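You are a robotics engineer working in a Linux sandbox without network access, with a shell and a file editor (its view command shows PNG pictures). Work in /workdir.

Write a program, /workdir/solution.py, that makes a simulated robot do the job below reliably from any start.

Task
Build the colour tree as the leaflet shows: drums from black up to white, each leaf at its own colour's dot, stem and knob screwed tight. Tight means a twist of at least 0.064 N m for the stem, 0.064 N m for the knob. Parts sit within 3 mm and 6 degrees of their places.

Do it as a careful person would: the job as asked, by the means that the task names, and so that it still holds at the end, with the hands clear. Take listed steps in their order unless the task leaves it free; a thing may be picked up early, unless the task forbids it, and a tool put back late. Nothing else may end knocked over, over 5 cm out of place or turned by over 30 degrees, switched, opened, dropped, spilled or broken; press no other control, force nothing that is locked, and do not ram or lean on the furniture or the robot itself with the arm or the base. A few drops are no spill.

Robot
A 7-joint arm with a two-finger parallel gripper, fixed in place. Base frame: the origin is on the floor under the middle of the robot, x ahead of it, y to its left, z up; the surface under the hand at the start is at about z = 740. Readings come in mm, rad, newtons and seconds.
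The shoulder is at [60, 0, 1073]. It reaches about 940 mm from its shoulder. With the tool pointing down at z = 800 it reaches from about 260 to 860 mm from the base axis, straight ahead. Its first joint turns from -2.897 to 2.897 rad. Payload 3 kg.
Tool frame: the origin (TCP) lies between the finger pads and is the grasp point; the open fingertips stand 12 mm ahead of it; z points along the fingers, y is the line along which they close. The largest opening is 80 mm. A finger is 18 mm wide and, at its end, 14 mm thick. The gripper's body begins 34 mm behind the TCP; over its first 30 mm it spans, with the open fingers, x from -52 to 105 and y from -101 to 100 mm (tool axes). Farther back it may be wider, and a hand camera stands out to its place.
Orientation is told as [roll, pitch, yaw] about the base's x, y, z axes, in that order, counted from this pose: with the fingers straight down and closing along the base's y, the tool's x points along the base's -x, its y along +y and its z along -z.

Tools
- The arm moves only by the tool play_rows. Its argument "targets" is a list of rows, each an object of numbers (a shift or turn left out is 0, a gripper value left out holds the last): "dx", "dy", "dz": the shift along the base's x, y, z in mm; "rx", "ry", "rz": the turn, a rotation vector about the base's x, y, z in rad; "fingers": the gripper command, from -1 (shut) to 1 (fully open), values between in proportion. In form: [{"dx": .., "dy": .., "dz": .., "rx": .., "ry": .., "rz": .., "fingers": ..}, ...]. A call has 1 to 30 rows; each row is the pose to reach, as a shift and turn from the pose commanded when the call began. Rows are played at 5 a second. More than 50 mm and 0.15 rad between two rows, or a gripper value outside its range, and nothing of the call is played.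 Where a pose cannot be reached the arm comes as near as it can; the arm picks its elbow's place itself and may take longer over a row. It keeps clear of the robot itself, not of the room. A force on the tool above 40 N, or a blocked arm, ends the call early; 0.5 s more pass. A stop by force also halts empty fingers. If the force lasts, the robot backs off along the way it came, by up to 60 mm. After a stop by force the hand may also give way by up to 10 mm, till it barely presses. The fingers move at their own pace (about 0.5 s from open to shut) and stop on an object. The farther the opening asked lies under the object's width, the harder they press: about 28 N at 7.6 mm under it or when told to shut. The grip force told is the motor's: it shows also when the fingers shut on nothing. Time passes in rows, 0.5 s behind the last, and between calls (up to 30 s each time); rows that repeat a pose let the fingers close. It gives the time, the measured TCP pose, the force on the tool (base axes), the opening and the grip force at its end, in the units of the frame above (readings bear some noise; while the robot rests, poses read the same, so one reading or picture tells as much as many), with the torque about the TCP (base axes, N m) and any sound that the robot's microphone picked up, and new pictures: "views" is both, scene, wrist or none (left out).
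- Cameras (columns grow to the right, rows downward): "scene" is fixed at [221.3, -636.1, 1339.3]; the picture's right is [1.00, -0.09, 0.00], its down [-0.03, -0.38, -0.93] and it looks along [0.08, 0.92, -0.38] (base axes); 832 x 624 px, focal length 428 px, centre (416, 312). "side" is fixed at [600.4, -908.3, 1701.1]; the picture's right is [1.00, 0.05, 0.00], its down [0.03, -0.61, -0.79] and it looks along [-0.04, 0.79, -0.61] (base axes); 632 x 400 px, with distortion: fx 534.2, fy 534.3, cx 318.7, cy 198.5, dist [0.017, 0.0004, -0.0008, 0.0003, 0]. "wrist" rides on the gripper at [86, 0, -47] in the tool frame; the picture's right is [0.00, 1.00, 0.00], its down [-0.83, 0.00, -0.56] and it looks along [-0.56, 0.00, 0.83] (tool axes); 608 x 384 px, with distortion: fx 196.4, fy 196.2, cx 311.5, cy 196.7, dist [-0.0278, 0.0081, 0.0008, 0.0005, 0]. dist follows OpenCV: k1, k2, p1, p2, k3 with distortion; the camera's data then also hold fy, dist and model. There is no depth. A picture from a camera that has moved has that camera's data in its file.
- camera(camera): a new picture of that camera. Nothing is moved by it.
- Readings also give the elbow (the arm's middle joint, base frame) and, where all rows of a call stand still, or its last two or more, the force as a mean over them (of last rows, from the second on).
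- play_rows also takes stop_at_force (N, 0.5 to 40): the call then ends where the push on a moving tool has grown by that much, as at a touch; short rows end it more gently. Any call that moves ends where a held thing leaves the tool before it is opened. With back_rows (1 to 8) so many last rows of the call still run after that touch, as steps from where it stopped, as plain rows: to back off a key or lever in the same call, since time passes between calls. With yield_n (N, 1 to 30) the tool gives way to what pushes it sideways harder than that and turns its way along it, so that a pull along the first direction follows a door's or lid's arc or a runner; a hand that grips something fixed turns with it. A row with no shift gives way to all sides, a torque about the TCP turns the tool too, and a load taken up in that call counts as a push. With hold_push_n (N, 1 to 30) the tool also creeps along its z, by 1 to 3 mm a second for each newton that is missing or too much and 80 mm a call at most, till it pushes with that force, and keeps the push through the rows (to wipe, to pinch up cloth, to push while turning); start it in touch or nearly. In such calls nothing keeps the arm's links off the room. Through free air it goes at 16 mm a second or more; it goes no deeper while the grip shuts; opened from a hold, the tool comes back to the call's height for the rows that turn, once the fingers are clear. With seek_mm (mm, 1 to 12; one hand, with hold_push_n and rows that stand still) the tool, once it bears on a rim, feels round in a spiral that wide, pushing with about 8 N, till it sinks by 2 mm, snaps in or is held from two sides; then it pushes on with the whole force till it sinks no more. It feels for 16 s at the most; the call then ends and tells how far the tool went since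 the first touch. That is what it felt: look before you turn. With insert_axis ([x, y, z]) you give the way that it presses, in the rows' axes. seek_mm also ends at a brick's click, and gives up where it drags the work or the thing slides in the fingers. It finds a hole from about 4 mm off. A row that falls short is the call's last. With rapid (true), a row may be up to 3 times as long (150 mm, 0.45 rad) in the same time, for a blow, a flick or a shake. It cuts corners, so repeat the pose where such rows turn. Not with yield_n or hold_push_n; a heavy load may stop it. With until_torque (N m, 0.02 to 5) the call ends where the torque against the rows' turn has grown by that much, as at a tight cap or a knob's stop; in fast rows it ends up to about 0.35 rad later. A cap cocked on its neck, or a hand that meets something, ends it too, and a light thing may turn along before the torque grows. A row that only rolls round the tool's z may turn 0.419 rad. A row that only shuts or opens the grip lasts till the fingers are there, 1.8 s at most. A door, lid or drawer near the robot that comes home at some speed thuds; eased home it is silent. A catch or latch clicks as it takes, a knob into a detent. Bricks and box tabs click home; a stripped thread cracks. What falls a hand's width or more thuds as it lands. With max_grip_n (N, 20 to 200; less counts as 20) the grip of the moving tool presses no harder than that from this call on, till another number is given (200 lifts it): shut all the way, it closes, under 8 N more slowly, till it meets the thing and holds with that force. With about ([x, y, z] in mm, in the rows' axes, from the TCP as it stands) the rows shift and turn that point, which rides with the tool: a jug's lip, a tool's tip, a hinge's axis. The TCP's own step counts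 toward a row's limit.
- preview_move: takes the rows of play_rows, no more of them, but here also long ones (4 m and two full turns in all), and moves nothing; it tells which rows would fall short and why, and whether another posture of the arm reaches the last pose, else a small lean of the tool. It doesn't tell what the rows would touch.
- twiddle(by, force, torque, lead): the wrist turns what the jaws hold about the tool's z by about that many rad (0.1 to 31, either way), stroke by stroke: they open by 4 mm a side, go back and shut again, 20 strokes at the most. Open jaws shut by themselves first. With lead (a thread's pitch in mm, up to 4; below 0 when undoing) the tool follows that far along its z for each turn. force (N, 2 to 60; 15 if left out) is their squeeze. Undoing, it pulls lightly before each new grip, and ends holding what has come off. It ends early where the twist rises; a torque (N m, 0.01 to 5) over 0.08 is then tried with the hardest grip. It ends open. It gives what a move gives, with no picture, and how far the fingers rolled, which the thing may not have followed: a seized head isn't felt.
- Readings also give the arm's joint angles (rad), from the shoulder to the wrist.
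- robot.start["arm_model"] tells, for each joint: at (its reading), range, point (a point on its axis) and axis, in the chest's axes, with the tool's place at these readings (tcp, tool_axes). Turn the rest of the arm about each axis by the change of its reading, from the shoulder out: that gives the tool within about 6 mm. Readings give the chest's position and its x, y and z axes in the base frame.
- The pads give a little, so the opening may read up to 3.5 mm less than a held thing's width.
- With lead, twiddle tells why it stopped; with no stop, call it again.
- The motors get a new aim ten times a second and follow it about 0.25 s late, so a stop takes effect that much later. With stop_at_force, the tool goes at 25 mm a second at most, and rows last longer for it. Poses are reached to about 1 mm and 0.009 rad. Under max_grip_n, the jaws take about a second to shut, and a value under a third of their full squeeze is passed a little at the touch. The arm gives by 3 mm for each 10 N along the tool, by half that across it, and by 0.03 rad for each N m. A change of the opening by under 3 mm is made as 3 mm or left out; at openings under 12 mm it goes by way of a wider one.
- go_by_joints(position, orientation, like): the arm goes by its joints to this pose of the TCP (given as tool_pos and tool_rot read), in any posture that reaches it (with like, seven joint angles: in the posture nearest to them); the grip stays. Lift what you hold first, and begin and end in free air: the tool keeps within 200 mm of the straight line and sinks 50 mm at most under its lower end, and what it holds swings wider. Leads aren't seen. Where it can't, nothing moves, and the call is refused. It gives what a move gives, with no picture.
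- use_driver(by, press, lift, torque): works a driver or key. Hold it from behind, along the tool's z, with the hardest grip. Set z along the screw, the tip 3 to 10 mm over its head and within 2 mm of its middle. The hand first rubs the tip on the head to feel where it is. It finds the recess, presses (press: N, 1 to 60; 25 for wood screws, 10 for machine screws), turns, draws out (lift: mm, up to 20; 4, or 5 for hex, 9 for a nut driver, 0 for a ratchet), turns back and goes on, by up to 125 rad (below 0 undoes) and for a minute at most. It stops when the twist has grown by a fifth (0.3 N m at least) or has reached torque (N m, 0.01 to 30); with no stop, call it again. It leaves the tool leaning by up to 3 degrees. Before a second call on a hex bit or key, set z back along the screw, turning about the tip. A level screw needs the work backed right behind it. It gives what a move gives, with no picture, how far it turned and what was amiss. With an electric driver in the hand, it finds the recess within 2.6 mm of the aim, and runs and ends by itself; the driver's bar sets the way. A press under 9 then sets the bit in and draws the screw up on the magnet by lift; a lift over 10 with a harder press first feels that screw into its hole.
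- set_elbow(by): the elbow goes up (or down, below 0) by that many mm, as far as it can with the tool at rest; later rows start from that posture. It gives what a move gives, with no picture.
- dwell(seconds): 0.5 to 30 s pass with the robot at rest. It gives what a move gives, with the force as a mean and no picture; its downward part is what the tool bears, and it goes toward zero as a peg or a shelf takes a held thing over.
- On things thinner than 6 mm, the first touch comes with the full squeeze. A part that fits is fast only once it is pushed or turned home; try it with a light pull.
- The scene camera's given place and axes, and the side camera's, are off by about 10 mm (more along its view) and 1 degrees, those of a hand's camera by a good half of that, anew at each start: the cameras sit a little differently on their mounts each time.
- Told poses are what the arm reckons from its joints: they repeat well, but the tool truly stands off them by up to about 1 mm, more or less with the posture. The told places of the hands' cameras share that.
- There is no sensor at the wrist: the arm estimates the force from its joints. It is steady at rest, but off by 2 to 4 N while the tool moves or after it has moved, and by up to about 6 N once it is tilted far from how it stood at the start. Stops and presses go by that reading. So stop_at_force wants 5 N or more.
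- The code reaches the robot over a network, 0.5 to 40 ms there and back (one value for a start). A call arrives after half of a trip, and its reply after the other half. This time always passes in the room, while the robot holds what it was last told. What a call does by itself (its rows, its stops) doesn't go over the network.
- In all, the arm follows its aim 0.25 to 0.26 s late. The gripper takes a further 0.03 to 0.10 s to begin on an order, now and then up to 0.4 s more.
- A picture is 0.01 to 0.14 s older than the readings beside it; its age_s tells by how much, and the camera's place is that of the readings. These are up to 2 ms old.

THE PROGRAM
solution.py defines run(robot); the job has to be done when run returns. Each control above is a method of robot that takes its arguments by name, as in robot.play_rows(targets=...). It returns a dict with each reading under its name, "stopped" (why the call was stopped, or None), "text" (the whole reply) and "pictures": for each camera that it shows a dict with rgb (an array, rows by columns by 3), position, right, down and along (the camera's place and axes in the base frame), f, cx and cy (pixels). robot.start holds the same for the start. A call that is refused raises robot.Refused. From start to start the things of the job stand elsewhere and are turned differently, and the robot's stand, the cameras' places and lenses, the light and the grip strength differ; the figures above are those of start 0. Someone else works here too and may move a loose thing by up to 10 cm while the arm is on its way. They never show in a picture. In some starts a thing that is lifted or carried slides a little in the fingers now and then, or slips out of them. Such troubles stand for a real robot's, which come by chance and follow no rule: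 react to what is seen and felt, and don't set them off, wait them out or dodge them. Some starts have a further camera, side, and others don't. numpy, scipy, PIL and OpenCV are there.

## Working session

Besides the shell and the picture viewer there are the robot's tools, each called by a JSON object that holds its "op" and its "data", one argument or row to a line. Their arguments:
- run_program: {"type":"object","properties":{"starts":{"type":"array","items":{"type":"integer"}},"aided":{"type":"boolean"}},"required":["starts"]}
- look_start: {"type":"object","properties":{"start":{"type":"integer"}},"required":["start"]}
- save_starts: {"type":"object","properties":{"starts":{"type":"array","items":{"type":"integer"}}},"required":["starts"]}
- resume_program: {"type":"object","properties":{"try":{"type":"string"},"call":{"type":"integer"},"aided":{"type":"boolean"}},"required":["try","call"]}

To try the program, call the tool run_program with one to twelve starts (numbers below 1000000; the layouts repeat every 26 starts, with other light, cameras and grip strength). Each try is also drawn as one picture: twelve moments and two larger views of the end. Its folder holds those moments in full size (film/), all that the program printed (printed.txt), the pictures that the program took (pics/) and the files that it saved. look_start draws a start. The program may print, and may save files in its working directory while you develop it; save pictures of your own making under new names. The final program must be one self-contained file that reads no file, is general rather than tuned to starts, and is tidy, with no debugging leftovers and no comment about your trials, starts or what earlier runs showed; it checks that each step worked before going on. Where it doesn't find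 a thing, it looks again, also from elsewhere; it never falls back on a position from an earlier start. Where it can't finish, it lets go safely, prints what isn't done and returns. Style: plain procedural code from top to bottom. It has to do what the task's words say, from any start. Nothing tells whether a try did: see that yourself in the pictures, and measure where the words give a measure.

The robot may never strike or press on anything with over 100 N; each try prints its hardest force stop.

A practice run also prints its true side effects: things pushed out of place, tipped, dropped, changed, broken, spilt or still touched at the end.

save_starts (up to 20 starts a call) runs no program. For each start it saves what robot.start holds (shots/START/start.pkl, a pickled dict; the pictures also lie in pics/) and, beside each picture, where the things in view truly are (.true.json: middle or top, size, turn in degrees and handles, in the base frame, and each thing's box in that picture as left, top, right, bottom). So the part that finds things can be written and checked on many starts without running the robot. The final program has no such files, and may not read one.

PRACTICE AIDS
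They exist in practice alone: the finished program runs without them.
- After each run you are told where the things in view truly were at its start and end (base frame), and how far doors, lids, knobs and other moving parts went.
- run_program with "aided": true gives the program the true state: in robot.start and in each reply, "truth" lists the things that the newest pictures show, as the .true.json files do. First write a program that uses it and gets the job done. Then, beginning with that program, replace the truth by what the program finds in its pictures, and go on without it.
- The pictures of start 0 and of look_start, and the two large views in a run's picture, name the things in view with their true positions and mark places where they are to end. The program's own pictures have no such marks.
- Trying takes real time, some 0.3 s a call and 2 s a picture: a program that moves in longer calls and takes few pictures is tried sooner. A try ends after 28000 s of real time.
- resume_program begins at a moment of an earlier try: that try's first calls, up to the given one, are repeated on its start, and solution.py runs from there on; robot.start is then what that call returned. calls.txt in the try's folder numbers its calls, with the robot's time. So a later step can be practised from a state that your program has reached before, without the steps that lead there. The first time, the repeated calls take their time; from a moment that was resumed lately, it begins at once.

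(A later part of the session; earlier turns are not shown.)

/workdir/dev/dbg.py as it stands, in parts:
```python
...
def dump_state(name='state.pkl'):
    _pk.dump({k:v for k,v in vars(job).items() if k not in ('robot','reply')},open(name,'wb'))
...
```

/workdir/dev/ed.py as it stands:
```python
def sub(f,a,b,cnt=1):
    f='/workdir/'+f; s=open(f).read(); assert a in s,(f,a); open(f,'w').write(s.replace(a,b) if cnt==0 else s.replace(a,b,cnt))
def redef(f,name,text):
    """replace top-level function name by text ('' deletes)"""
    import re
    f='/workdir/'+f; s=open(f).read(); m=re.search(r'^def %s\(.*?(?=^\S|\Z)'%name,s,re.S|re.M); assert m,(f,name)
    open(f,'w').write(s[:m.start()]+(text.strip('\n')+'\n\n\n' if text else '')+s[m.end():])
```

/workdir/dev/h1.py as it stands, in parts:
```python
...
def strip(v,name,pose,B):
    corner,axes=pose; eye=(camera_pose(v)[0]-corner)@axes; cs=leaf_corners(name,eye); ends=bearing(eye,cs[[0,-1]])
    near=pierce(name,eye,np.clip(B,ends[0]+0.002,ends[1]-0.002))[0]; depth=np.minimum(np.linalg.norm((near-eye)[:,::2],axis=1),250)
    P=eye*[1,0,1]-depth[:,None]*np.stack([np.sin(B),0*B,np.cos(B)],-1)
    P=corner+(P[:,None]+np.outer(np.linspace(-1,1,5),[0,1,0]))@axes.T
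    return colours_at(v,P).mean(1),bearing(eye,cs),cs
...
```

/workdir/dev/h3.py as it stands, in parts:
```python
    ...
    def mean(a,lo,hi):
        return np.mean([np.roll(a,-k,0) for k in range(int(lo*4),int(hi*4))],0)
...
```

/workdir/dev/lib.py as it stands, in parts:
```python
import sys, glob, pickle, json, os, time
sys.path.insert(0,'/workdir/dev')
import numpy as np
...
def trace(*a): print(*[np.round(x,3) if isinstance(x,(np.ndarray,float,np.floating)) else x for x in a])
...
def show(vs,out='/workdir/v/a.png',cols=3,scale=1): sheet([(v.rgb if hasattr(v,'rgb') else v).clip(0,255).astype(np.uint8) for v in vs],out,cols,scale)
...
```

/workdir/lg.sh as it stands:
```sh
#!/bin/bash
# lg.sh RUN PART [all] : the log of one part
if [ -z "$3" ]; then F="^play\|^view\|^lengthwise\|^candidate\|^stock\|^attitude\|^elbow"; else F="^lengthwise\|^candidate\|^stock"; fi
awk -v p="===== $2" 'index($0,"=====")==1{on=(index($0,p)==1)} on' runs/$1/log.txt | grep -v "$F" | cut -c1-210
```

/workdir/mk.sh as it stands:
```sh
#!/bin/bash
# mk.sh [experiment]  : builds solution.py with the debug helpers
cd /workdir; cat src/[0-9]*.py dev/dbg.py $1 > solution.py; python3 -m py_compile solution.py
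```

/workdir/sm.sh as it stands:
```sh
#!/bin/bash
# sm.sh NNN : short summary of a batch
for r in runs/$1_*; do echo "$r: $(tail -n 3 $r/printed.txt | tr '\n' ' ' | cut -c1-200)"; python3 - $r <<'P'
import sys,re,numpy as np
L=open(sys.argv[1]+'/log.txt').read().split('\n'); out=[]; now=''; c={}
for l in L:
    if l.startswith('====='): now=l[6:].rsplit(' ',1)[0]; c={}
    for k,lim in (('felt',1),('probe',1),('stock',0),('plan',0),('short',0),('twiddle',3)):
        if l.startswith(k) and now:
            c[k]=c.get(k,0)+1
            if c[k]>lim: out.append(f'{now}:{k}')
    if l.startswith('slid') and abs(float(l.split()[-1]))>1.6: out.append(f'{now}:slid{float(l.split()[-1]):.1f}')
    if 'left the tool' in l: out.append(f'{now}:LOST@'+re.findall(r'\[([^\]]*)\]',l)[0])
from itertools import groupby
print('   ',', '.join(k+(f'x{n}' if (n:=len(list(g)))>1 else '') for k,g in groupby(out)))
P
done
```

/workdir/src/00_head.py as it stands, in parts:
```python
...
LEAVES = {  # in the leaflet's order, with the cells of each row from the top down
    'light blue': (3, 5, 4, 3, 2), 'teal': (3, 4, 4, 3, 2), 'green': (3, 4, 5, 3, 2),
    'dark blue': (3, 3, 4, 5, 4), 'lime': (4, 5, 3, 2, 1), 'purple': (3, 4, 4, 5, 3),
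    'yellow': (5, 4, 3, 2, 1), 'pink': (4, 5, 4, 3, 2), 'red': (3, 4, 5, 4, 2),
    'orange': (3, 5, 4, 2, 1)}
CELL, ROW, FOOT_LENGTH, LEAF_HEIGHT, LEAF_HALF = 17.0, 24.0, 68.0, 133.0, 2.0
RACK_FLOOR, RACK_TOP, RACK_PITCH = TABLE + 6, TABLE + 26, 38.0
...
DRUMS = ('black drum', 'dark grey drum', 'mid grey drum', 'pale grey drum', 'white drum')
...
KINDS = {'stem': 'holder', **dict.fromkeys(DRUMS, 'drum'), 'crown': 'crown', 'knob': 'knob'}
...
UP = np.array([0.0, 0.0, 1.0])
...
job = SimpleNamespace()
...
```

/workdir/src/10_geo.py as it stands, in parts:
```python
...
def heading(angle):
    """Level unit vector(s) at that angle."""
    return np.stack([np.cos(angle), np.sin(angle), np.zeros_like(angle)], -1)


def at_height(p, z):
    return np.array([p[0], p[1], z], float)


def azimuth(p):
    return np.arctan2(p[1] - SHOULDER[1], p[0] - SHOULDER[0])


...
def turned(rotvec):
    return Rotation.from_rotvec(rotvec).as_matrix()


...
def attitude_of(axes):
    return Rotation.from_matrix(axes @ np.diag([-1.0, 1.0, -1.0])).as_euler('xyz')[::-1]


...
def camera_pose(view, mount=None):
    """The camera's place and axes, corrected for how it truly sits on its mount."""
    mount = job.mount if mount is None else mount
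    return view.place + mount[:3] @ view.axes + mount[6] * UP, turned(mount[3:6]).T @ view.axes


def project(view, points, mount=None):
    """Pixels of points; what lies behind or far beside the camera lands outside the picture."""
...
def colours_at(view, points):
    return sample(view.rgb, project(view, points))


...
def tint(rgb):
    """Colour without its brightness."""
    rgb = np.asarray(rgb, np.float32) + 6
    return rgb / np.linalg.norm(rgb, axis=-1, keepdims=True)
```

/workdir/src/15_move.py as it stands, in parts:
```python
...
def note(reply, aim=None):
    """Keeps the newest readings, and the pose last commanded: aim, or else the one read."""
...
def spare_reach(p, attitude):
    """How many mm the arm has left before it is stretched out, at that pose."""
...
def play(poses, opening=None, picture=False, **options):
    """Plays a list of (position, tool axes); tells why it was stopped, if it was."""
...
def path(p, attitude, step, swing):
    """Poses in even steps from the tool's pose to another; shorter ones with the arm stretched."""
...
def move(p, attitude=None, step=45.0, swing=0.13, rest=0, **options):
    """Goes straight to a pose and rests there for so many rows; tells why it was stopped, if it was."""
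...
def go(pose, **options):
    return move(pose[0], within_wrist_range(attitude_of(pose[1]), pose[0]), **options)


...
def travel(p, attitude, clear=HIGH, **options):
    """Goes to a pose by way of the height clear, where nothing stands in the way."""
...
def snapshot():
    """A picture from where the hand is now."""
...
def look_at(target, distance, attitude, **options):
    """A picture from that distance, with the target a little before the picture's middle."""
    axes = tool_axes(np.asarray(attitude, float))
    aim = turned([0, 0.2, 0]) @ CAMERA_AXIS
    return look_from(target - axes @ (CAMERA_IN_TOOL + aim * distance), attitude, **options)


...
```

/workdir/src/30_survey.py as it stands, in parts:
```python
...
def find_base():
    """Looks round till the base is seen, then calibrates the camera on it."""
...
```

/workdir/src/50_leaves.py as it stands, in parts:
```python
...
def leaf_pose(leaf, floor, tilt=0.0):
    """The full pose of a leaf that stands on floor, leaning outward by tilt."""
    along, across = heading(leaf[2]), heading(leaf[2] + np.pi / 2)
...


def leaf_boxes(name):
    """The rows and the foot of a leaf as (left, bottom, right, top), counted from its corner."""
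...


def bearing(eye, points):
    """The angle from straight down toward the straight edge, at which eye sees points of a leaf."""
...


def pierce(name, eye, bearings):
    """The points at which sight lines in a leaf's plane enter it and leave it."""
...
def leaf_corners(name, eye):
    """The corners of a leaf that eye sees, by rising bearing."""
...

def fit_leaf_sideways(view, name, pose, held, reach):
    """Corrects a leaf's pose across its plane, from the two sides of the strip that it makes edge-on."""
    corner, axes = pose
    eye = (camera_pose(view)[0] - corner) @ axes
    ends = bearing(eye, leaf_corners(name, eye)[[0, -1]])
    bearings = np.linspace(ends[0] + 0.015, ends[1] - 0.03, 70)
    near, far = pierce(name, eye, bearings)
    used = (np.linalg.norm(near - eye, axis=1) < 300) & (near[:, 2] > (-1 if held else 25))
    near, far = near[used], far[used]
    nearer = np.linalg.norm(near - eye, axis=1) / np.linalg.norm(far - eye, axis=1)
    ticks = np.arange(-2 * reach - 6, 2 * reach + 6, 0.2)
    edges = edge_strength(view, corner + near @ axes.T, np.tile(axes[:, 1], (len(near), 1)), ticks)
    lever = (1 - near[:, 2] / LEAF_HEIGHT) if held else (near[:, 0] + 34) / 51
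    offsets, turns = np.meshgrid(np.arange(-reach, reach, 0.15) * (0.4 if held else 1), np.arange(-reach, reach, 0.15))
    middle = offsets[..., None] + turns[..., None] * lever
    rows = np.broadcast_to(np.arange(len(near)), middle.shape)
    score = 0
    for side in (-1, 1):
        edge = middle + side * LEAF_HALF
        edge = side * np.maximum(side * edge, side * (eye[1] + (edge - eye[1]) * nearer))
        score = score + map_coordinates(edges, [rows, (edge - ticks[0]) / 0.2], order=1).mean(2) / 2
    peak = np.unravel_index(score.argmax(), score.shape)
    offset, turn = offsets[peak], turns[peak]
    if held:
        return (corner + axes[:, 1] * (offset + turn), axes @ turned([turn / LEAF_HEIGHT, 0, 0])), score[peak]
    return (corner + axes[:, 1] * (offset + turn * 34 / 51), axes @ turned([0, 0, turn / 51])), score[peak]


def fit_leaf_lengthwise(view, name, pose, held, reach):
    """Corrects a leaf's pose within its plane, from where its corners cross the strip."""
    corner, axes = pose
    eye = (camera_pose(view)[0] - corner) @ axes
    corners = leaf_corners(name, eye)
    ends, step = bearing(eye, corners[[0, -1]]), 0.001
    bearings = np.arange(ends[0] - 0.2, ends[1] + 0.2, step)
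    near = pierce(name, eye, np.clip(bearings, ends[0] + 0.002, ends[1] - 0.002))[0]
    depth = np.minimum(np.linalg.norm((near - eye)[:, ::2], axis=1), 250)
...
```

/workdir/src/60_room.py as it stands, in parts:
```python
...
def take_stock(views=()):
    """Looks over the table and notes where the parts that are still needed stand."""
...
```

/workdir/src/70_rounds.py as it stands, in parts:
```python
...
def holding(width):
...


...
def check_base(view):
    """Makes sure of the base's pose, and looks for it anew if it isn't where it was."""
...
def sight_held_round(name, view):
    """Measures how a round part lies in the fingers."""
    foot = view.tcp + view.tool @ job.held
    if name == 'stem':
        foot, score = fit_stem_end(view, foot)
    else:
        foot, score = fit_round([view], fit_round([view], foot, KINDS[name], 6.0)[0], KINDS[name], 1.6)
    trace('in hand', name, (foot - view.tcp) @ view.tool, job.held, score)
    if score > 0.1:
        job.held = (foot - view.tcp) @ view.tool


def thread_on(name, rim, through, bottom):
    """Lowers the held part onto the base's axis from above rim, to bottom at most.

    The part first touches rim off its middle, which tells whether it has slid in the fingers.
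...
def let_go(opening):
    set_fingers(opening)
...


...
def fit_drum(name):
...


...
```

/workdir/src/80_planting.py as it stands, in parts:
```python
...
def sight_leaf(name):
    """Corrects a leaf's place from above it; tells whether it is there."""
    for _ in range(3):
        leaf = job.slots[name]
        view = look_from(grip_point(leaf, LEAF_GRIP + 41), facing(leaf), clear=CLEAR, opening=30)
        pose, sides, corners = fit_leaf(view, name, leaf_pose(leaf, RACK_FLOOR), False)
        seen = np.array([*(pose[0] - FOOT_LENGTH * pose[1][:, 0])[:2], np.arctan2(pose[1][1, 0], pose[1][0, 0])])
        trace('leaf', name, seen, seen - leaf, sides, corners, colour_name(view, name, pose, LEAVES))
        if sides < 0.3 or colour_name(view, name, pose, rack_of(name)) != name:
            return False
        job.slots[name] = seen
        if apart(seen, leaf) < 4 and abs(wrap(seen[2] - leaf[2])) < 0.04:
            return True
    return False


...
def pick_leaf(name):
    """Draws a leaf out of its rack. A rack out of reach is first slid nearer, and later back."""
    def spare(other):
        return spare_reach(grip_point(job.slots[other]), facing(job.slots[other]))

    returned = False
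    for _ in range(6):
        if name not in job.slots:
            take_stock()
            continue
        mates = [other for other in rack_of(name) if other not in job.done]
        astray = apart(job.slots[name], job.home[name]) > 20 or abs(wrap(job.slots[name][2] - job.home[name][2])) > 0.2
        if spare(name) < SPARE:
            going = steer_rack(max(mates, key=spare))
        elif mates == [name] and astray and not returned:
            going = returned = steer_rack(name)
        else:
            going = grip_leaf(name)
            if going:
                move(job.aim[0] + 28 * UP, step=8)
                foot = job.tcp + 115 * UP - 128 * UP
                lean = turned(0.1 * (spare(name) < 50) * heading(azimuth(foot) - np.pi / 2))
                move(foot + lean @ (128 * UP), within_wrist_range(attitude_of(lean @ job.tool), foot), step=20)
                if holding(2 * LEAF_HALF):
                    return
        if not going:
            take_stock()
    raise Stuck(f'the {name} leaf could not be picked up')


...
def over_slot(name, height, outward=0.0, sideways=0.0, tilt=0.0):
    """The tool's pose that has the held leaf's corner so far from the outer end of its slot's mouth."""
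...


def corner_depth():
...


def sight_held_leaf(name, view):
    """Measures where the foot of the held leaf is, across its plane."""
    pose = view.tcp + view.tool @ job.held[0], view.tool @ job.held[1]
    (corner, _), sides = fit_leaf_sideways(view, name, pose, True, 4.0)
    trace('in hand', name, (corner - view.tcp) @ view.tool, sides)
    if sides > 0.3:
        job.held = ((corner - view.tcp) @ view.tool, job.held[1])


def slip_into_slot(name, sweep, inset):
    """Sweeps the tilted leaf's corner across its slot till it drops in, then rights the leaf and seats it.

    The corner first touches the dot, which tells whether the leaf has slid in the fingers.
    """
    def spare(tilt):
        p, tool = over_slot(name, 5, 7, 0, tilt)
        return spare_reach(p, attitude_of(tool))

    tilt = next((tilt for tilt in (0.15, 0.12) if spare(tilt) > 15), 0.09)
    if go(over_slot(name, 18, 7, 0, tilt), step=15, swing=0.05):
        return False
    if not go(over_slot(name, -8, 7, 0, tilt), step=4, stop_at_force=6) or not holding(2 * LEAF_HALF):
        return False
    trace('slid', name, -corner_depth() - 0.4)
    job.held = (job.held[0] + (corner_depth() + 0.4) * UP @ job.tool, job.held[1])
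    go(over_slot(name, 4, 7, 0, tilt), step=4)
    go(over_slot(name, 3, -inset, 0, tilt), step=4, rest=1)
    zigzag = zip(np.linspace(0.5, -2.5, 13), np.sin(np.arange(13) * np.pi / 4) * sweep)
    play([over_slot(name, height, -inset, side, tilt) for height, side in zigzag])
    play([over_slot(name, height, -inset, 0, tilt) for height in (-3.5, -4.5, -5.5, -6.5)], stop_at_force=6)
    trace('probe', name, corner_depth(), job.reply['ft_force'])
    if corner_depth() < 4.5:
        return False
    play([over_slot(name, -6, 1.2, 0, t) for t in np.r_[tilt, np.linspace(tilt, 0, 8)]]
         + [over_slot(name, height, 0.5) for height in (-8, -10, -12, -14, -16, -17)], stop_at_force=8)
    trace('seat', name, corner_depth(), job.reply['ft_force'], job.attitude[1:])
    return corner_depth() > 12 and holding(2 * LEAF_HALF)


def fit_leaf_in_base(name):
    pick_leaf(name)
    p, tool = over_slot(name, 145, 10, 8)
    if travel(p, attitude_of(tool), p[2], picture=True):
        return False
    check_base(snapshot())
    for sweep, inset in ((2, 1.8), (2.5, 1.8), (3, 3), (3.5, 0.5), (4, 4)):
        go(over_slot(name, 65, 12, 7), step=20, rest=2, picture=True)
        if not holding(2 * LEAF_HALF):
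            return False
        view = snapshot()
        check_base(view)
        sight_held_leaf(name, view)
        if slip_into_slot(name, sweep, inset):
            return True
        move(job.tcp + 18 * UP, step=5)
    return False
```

View /workdir/v/a.png

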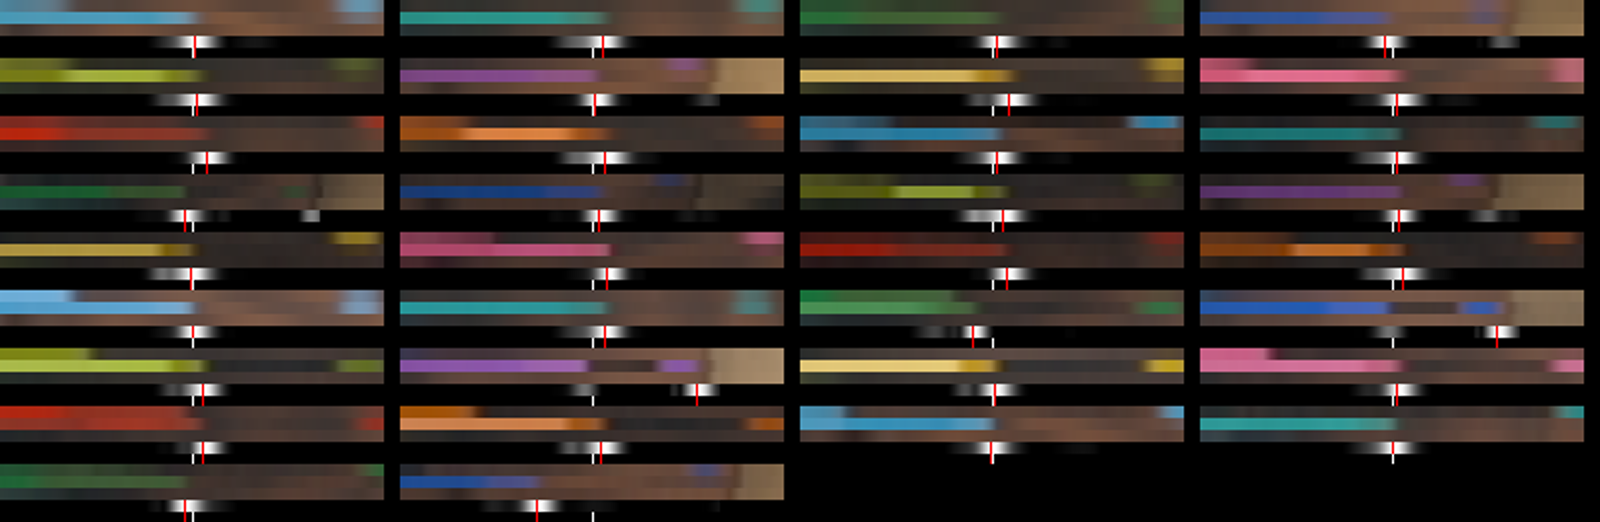

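```bash
cd /workdir && cat > dev/s1.py <<'E'
import sys,re,glob,numpy as np
np.set_printoptions(suppress=True,precision=1,linewidth=200)
for r in sorted(sum([glob.glob(f'/workdir/runs/{a}*') for a in sys.argv[1:]],[])):
    last=None; out=[]; seen=set()
    for l in open(r+'/log.txt'):
        if l.startswith('true'): last=l
        if l.startswith('in hand') and last:
            n=l[8:l.index('[')].strip()
            if ('drum' in n or n=='crown') and n in last and n not in seen:
                seen.add(n)
                q=np.array(re.findall(r'\[([^\]]*)\]',last)[1].split(),float)
                a,b=[np.array(x.split(),float) for x in re.findall(r'\[([^\]]*)\]',l)]
                out.append(f'{n[:4]} vis{a[0]:.1f},{a[1]:.1f} nom{b[0]:.1f} tr{q[0]:.1f},{q[1]:.1f}')
    print(r[-12:],' | '.join(out))
E
python3 dev/s1.py 020 021 022; ./sm.sh 022; ./lg.sh 022_start11 knob | cut -c1-400
```

```text
/020_start10 blac vis-1.7,1.7 nom-0.1 tr-1.5,0.6 | dark vis-0.8,1.4 nom-0.2 tr-0.1,0.9 | mid  vis-0.2,1.8 nom0.1 tr-0.2,0.5 | pale vis-1.0,1.2 nom0.5 tr-1.0,0.5 | whit vis0.7,1.6 nom-0.2 tr0.1,0.4
s/020_start3 blac vis-0.7,-0.7 nom-0.1 tr-0.1,-0.2 | dark vis-0.4,-0.9 nom0.4 tr0.5,-0.0 | mid  vis-1.6,-0.6 nom-0.6 tr-1.5,0.5
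s/020_start4 blac vis-1.5,2.0 nom0.1 tr-1.5,-0.1 | dark vis-2.2,1.4 nom-0.1 tr-1.9,0.4
s/020_start5 blac vis-1.2,-0.3 nom-0.2 tr1.2,-0.4 | dark vis-0.6,-0.3 nom-0.1 tr1.7,0.0 | mid  vis-1.0,-0.8 nom0.0 tr1.2,-0.2 | pale vis0.2,-0.4 nom0.6 tr1.8,0.4 | whit vis-0.6,-0.5 nom-0.3 tr2.0,-0.3
s/021_start1 
/021_start11 blac vis-1.9,-0.1 nom-0.2 tr-0.6,1.0 | dark vis-0.8,-0.1 nom0.0 tr-0.1,0.7 | mid  vis-0.4,-0.2 nom0.0 tr0.1,0.5 | pale vis-2.2,-0.3 nom0.1 tr0.1,0.8 | whit vis-0.7,-0.4 nom0.3 tr0.1,0.2
/021_start12 blac vis-0.8,0.8 nom-0.2 tr0.4,-0.6 | dark vis-0.7,1.3 nom0.1 tr0.5,-0.2 | mid  vis-0.0,1.1 nom0.1 tr0.7,-0.3 | pale vis-2.4,1.2 nom0.1 tr-1.2,-0.4 | whit vis-0.6,1.5 nom0.3 tr0.7,-0.5
s/021_start7 blac vis-0.8,-0.4 nom0.5 tr0.8,-0.5 | dark vis-1.0,-0.5 nom-0.4 tr1.0,-0.5 | mid  vis-1.2,-0.6 nom-0.1 tr-0.1,-0.2 | pale vis2.5,-0.6 nom3.6 tr2.6,0.2 | whit vis-1.8,-0.4 nom0.0 tr0.7,-0.4
s/021_start9 blac vis-0.7,-1.7 nom-0.1 tr1.2,-0.6 | dark vis-0.7,-1.0 nom0.4 tr0.8,0.5 | mid  vis-0.6,-1.6 nom0.4 tr-0.0,-0.4 | pale vis-1.2,-1.7 nom-0.1 tr-0.1,-0.3 | whit vis-1.2,-1.3 nom-0.3 tr0.8,-0.5
s/022_start1 blac vis-2.3,1.0 nom-0.3 tr-0.9,-0.4 | dark vis-1.2,0.7 nom0.4 tr0.3,-0.1 | mid  vis-0.5,1.1 nom0.4 tr0.6,-0.1 | pale vis-1.8,0.9 nom-0.3 tr-0.8,-0.2 | whit vis0.5,1.0 nom0.1 tr1.4,-0.4
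/022_start11 blac vis-0.6,-0.1 nom0.3 tr0.8,0.6 | dark vis-2.5,-0.5 nom-0.4 tr-0.6,0.3 | mid  vis-1.2,-0.1 nom0.1 tr0.3,0.3 | pale vis-1.7,-0.4 nom-0.2 tr-0.2,0.5 | whit vis-2.4,0.1 nom0.1 tr0.8,0.7 | crow vis-1.9,-0.0 nom-0.0 tr-0.6,0.6
/022_start12 blac vis-2.0,0.7 nom-0.4 tr-0.2,-0.1 | dark vis-1.7,0.5 nom-0.0 tr0.7,0.4 | mid  vis-0.6,1.3 nom-0.1 tr1.3,-0.2 | pale vis-2.6,0.9 nom0.2 tr-0.0,-0.2 | whit vis-1.0,0.9 nom0.4 tr1.6,-0.2 | crow vis-2.1,0.9 nom0.2 tr0.4,-0.6
s/022_start8 blac vis-1.8,0.6 nom0.5 tr-1.3,0.4 | dark vis-0.9,0.1 nom0.5 tr-0.4,0.3 | mid  vis-1.3,0.7 nom-0.1 tr-1.1,-0.0 | pale vis-1.4,0.3 nom-0.1 tr-0.5,0.5 | whit vis-0.9,0.7 nom0.0 tr-0.6,0.7 | crow vis-0.8,0.3 nom0.3 tr-0.9,-0.1
runs/022_start1: FAILED dark blue 670.6 
    black drum:felt, dark grey drum:LOST@415.1 412.8 783. , dark grey drum:stock, pale grey drum:felt, dark blue:plan
runs/022_start11: done 
    stem:felt, black drum:felt, dark grey drum:feltx4, mid grey drum:feltx2, pale grey drum:felt, white drum:feltx6, light blue:slid6.3, teal:slid6.4, green:slid3.7, lime:slid6.6, purple:slid2.2, yellow:slid5.3, orange:slid2.2, crown:feltx2, knob:felt
runs/022_start12: done 
    stem:felt, black drum:felt, dark grey drum:feltx4, mid grey drum:felt, pale grey drum:felt, white drum:felt, lime:slid4.5, purple:slid3.1
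runs/022_start8: done 
    black drum:felt, pale grey drum:felt, light blue:slid4.5, teal:plan, teal:slid3.0, lime:slid8.9, pink:slid2.5, pink:probe, red:plan
===== knob 877.6
sight knob [671.723  31.663 740.   ] [0.8 0.1 0. ] 0.322
sight knob [672.723  31.663 740.   ] [ 1. -0.  0.] 0.365
held knob [-0.135  0.    16.301] 28.5
base [519.425 308.706   0.136] [-0.059 -0.136 -0.002] 5 4 1.051
slid knob -0.4
in hand knob [-0.133 -0.446 15.904] [-0.137  0.001 15.901] 0.263
felt knob 0 909.198 [-0.2, -1.2, 0.9] True
felt knob 0 906.395 [-0.8, -1.3, 0.5] True
twiddle | time_s: 972.0; tool_pos: [519.4, 307.8, 918.7]; ft_force: [0.7, -0.2, 0.9]; mean force: [0.69, -0.11, 0.83]; wrist_torque: [0.03, 0.08, 0.0]; opening: 45.0; grip_force: 0.1; stops so far: 1, the harde
twiddle | time_s: 1033.8; tool_pos: [519.3, 307.9, 916.4]; ft_force: [0.5, 0.4, 0.5]; mean force: [0.54, 0.55, 0.48]; wrist_torque: [-0.02, -0.01, 0.02]; opening: 44.6; grip_force: 0.2; stops so far: 1, the har
twiddle | time_s: 1068.6; tool_pos: [519.5, 308.1, 916.3]; ft_force: [-0.2, -0.4, 0.9]; mean force: [-0.27, -0.43, 0.92]; wrist_torque: [0.03, -0.09, -0.05]; opening: 44.3; grip_force: 0.1; stops so far: 1, the
```

```bash
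cd /workdir && cp -r src dev/src_bak1 && cat > /tmp/e.py <<'E'
import sys; sys.path.insert(0,'/workdir/dev')
from ed import *
redef('src/50_leaves.py','fit_leaf_lengthwise','''
def fit_leaf_lengthwise(view, name, pose, reach):
    """Corrects a standing leaf's pose along its plane, from where its corners cross the strip."""
    corner, axes = pose
    eye = (camera_pose(view)[0] - corner) @ axes
    corners = leaf_corners(name, eye)
    ends = bearing(eye, corners[[0, -1]])
    bearings = np.arange(ends[0] - 0.2, ends[1] + 0.2, 0.001)
    near = pierce(name, eye, np.clip(bearings, ends[0] + 0.002, ends[1] - 0.002))[0]
    depth = np.minimum(np.linalg.norm((near - eye)[:, ::2], axis=1), 250)
    points = eye * [1, 0, 1] - depth[:, None] * np.stack([np.sin(bearings), 0 * bearings, np.cos(bearings)], -1)
    points = corner + (points[:, None] + np.outer([-0.9, 0, 0.9], [0, 1, 0])) @ axes.T
    line = colours_at(view, points).mean(1)
    slope = np.linalg.norm(gaussian_filter1d(line, 3, axis=0, order=1), axis=1) * 5
    edges = slope / (slope + 0.1 * np.linalg.norm(gaussian_filter1d(line, 8, axis=0), axis=1) + 3)
    edges *= project(view, points[:, 1])[:, 1] < view.rgb.shape[0] - 40
    clues = [0.5 * edges] * len(corners)
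    for end, inward in ((0, 1), (-1, -1)):
        inside = inward * (bearings - ends[end])
        own = np.median(line[(inside > 0.04) & (inside < 0.12)], 0)
        alike = np.exp(-np.sum((tint(line) - tint(own)) ** 2, axis=1) / 0.13 ** 2)
        alike = gaussian_filter1d(alike * np.minimum(1, 2.2 * line.sum(1) / (own.sum() + 1)), 8)
        clues[end] = edges * (0.3 + 2 * np.clip(np.roll(alike, -16 * inward) - np.roll(alike, 16 * inward), 0, 1))
    shifts = np.arange(-reach, reach, 0.2)
    score = sum(np.interp(bearing(eye, point + np.outer(shifts, [1, 0])), bearings, clue)
                for point, clue in zip(corners, clues) if point[1] > 25)
    return corner + axes[:, 0] * shifts[score.argmax()], axes
''')
redef('src/50_leaves.py','fit_leaf','''
def fit_leaf(view, name, pose):
    """A standing leaf's pose from an edge-on view, and how clearly its sides show."""
    pose, _ = fit_leaf_sideways(view, name, pose, False, 7.0)
    return fit_leaf_sideways(view, name, fit_leaf_lengthwise(view, name, pose, 9.0), False, 2.0)


def find_leaf_end(view, name, pose):
    """The point where the strip of a held leaf ends against the plain ground below it."""
    corner, axes = pose
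    x, z = leaf_corners(name, (camera_pose(view)[0] - corner) @ axes)[0]
    ticks = np.arange(-26, 26, 0.25)
    line = corner + np.outer(x + ticks, axes[:, 0]) + z * axes[:, 2]
    left, strip, right = (
        np.sqrt(np.mean([colours_at(view, line + (side + y) * axes[:, 1]) for y in (-0.8, 0, 0.8)], 0) + 4)
        for side in (-5.5, 0, 5.5))
    unlike = strip - (left + right) / 2
    unlike -= 0.5 * unlike.mean(1, keepdims=True)
    size = np.linalg.norm(gaussian_filter1d(unlike, 3, axis=0), axis=1)

    def between(values, first, last):
        return np.mean([np.roll(values, -k, 0) for k in range(int(4 * first), int(4 * last))], 0)

    step = np.linalg.norm(between(unlike, -2.5, 0) - between(unlike, 0, 2.5), axis=1)
    inside, outside = between(size, -5, 0), between(size, 1.5, 8)
    score = step * np.maximum(inside - 1.5 * outside, 0) / (inside + 0.2) * (np.abs(ticks) < 18)
    trace('end', name, ticks[score.argmax()], score.max())
    return line[score.argmax()] - 0.7 * axes[:, 0] if score.max() > 0.25 else None
''')
sub('src/80_planting.py',"pose, sides, corners = fit_leaf(view, name, leaf_pose(leaf, RACK_FLOOR), False)","pose, sides = fit_leaf(view, name, leaf_pose(leaf, RACK_FLOOR))")
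sub('src/80_planting.py',"sides, corners, colour_name","sides, colour_name")
redef('src/80_planting.py','sight_held_leaf','''
def sight_held_leaf(name, view):
    """Measures the held leaf across its plane; gives the sight line past its end, in the tool's frame."""
    pose = view.tcp + view.tool @ job.held[0], view.tool @ job.held[1]
    (corner, axes), sides = fit_leaf_sideways(view, name, pose, True, 4.0)
    trace('in hand', name, (corner - view.tcp) @ view.tool, sides)
    if sides < 0.3:
        return None
    job.held = ((corner - view.tcp) @ view.tool, job.held[1])
    end = find_leaf_end(view, name, (corner, axes))
    return None if end is None else (np.array([camera_pose(view)[0], end]) - view.tcp) @ view.tool


def allow_for_swing(name, sight, least):
    """Turns job.held about the finger pads till it meets that sight line, unless by under least."""
    if sight is None:
        return
    (corner, axes), (eye, end) = job.held, sight
    tips = corner - PADS + np.array([(right, 0, bottom) for _, bottom, right, _ in leaf_boxes(name)]) @ axes.T
    angles = np.linspace(-0.2, 0.2, 201)
    gaps = [((PADS + tips @ turned([0, angle, 0]).T - eye) @ np.cross([0, 1, 0], end - eye)).max() for angle in angles]
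    angle = angles[np.argmin(np.abs(gaps))]
    trace('swing', name, angle, abs(angle) > least)
    if abs(angle) > least:
        job.held = (PADS + turned([0, angle, 0]) @ (corner - PADS), turned([0, angle, 0]) @ axes)
''')
redef('src/80_planting.py','slip_into_slot','''
def steepest_tilt(name):
    """How far the held leaf can be tilted outward over its slot within the arm's reach."""
    for tilt in (0.15, 0.12):
        p, tool = over_slot(name, 5, 5, 0, tilt)
        if spare_reach(p, attitude_of(tool)) > 15:
            return tilt
    return 0.09


def feel_corner(name, sight):
    """Touches the base beside the slot with the held leaf's corner, in case it has slid in the fingers."""
    tilt = steepest_tilt(name)
    if go(over_slot(name, 60, 12, 8), step=30) or go(over_slot(name, 16, 5, 8, tilt), step=15, swing=0.05):
        return False
    if not go(over_slot(name, -8, 5, 8, tilt), step=4, stop_at_force=6) or not holding(2 * LEAF_HALF):
        return False
    slid = -corner_depth()
    trace('slid', name, slid)
    job.held = (job.held[0] - slid * UP @ job.tool, job.held[1])
    if abs(slid) > 1.6:
        allow_for_swing(name, sight, 0.006)
    return not go(over_slot(name, 4, 5, 8, tilt), step=4)


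def slip_into_slot(name, sweep, inset):
    """Sweeps the tilted leaf's corner across its slot till it drops in, then rights the leaf and seats it."""
    tilt = steepest_tilt(name)
    go(over_slot(name, 3, -inset, 0, tilt), step=4, rest=1)
    zigzag = zip(np.linspace(0.5, -2.5, 13), np.sin(np.arange(13) * np.pi / 4) * sweep)
    play([over_slot(name, height, -inset, side, tilt) for height, side in zigzag])
    play([over_slot(name, height, -inset, 0, tilt) for height in (-3.5, -4.5, -5.5, -6.5)], stop_at_force=6)
    trace('probe', name, corner_depth(), job.reply['ft_force'])
    if corner_depth() < 4.5:
        return False
    play([over_slot(name, -6, 1.2, 0, t) for t in np.r_[tilt, np.linspace(tilt, 0, 8)]]
         + [over_slot(name, height, 0.5) for height in (-8, -10, -12, -14, -16, -17)], stop_at_force=8)
    trace('seat', name, corner_depth(), job.reply['ft_force'], job.attitude[1:])
    return corner_depth() > 12 and holding(2 * LEAF_HALF)
''')
redef('src/80_planting.py','fit_leaf_in_base','''
def fit_leaf_in_base(name):
    pick_leaf(name)
    for sweep, inset in ((2, 1.8), (2.5, 1.8), (3, 3), (3.5, 0.5), (4, 4)):
        p, tool = over_slot(name, 145, 20, 21)
        if travel(p, attitude_of(tool), p[2], picture=True) or not holding(2 * LEAF_HALF):
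            return False
        view = snapshot()
        check_base(view)
        sight = sight_held_leaf(name, view)
        allow_for_swing(name, sight, 0.025)
        if feel_corner(name, sight) and slip_into_slot(name, sweep, inset):
            return True
        move(job.tcp + 18 * UP, step=5)
        if not holding(2 * LEAF_HALF):
            return False
        go(over_slot(name, 50, 10), step=15, swing=0.05)
    return False
''')
sub('src/00_head.py',"UP = np","PADS = np.array([0.0, 0.0, 4.0])\nUP = np")
sub('src/70_rounds.py','''    if score > 0.1:
        job.held = (foot - view.tcp) @ view.tool
''','''    if score > 0.1:
        seen = (foot - view.tcp) @ view.tool
        if KINDS[name] in ('drum', 'crown'):  # the fingers hide their sides, and they look a little too far off
            seen[0] += 1.2
            seen[0] -= np.clip((seen[0] - job.held[0]) / 2, -1, 1)
        job.held = seen
''')
sub('src/80_planting.py','''                move(job.aim[0] + 28 * UP, step=8)
                foot = job.tcp + 115 * UP - 128 * UP
                lean = turned(0.1 * (spare(name) < 50) * heading(azimuth(foot) - np.pi / 2))
''','''                move(job.aim[0] + 28 * UP, step=8)
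                foot = job.tcp + 115 * UP - 128 * UP
                lean = turned(0.1 * (spare_reach(foot + 128 * UP, job.attitude) < 12) * heading(azimuth(foot) - np.pi / 2))
''')
E
python3 /tmp/e.py && cat > dev/x7.py <<'E'
def run(robot):
    job.robot, job.mount = robot, np.zeros(7)
    job.parts, job.slots, job.home, job.done = {}, {}, {}, []
    note(robot.start)
    take_stock(find_base())
    steps = [('stem', fit_stem)] + [(n, lambda n=n: fit_drum(n)) for n in DRUMS] + [(n, lambda n=n: fit_leaf_in_base(n)) for n in LEAVES] + [('crown', fit_crown), ('knob', fit_knob)]
    for name, step in steps:
        trace('=====', name, job.reply['time_s']); job.now = name; dump_state('state_%s.pkl' % name)
        for k in range(2):
            try: ok = step()
            except Stuck as e: print(e); ok = False; break
            if ok or job.opening > 2: break
            print('lost', name, job.reply['time_s']); take_stock()
        if not ok:
            print('FAILED', name, job.reply['time_s']); snapshot(); return
        let_go(job.opening + 10)
        job.done.append(name)
    look_at(at_height(job.base, 820), 300, (azimuth(job.base), 0.1, 0))
    print('done')
E
cd dev && python3 -c "
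from lib import *
for r in (700,740,760,776,790):
    print(r,[round(spare_reach(np.array([60+r,0,z]),(0,0,0))) for z in (874,902,950,1017)],[round(spare_reach(np.array([60+r-12.8,0,1017]),(0,-0.1,0)))])
"
```

```text
700 [105, 104, 99, 87] [121]
740 [65, 64, 60, 48] [82]
760 [45, 44, 40, 28] [63]
776 [29, 28, 24, 13] [47]
790 [15, 14, 10, -1] [33]
```

```bash
cd /workdir && ./mk.sh dev/x7.py
```

```text
(no output)
```

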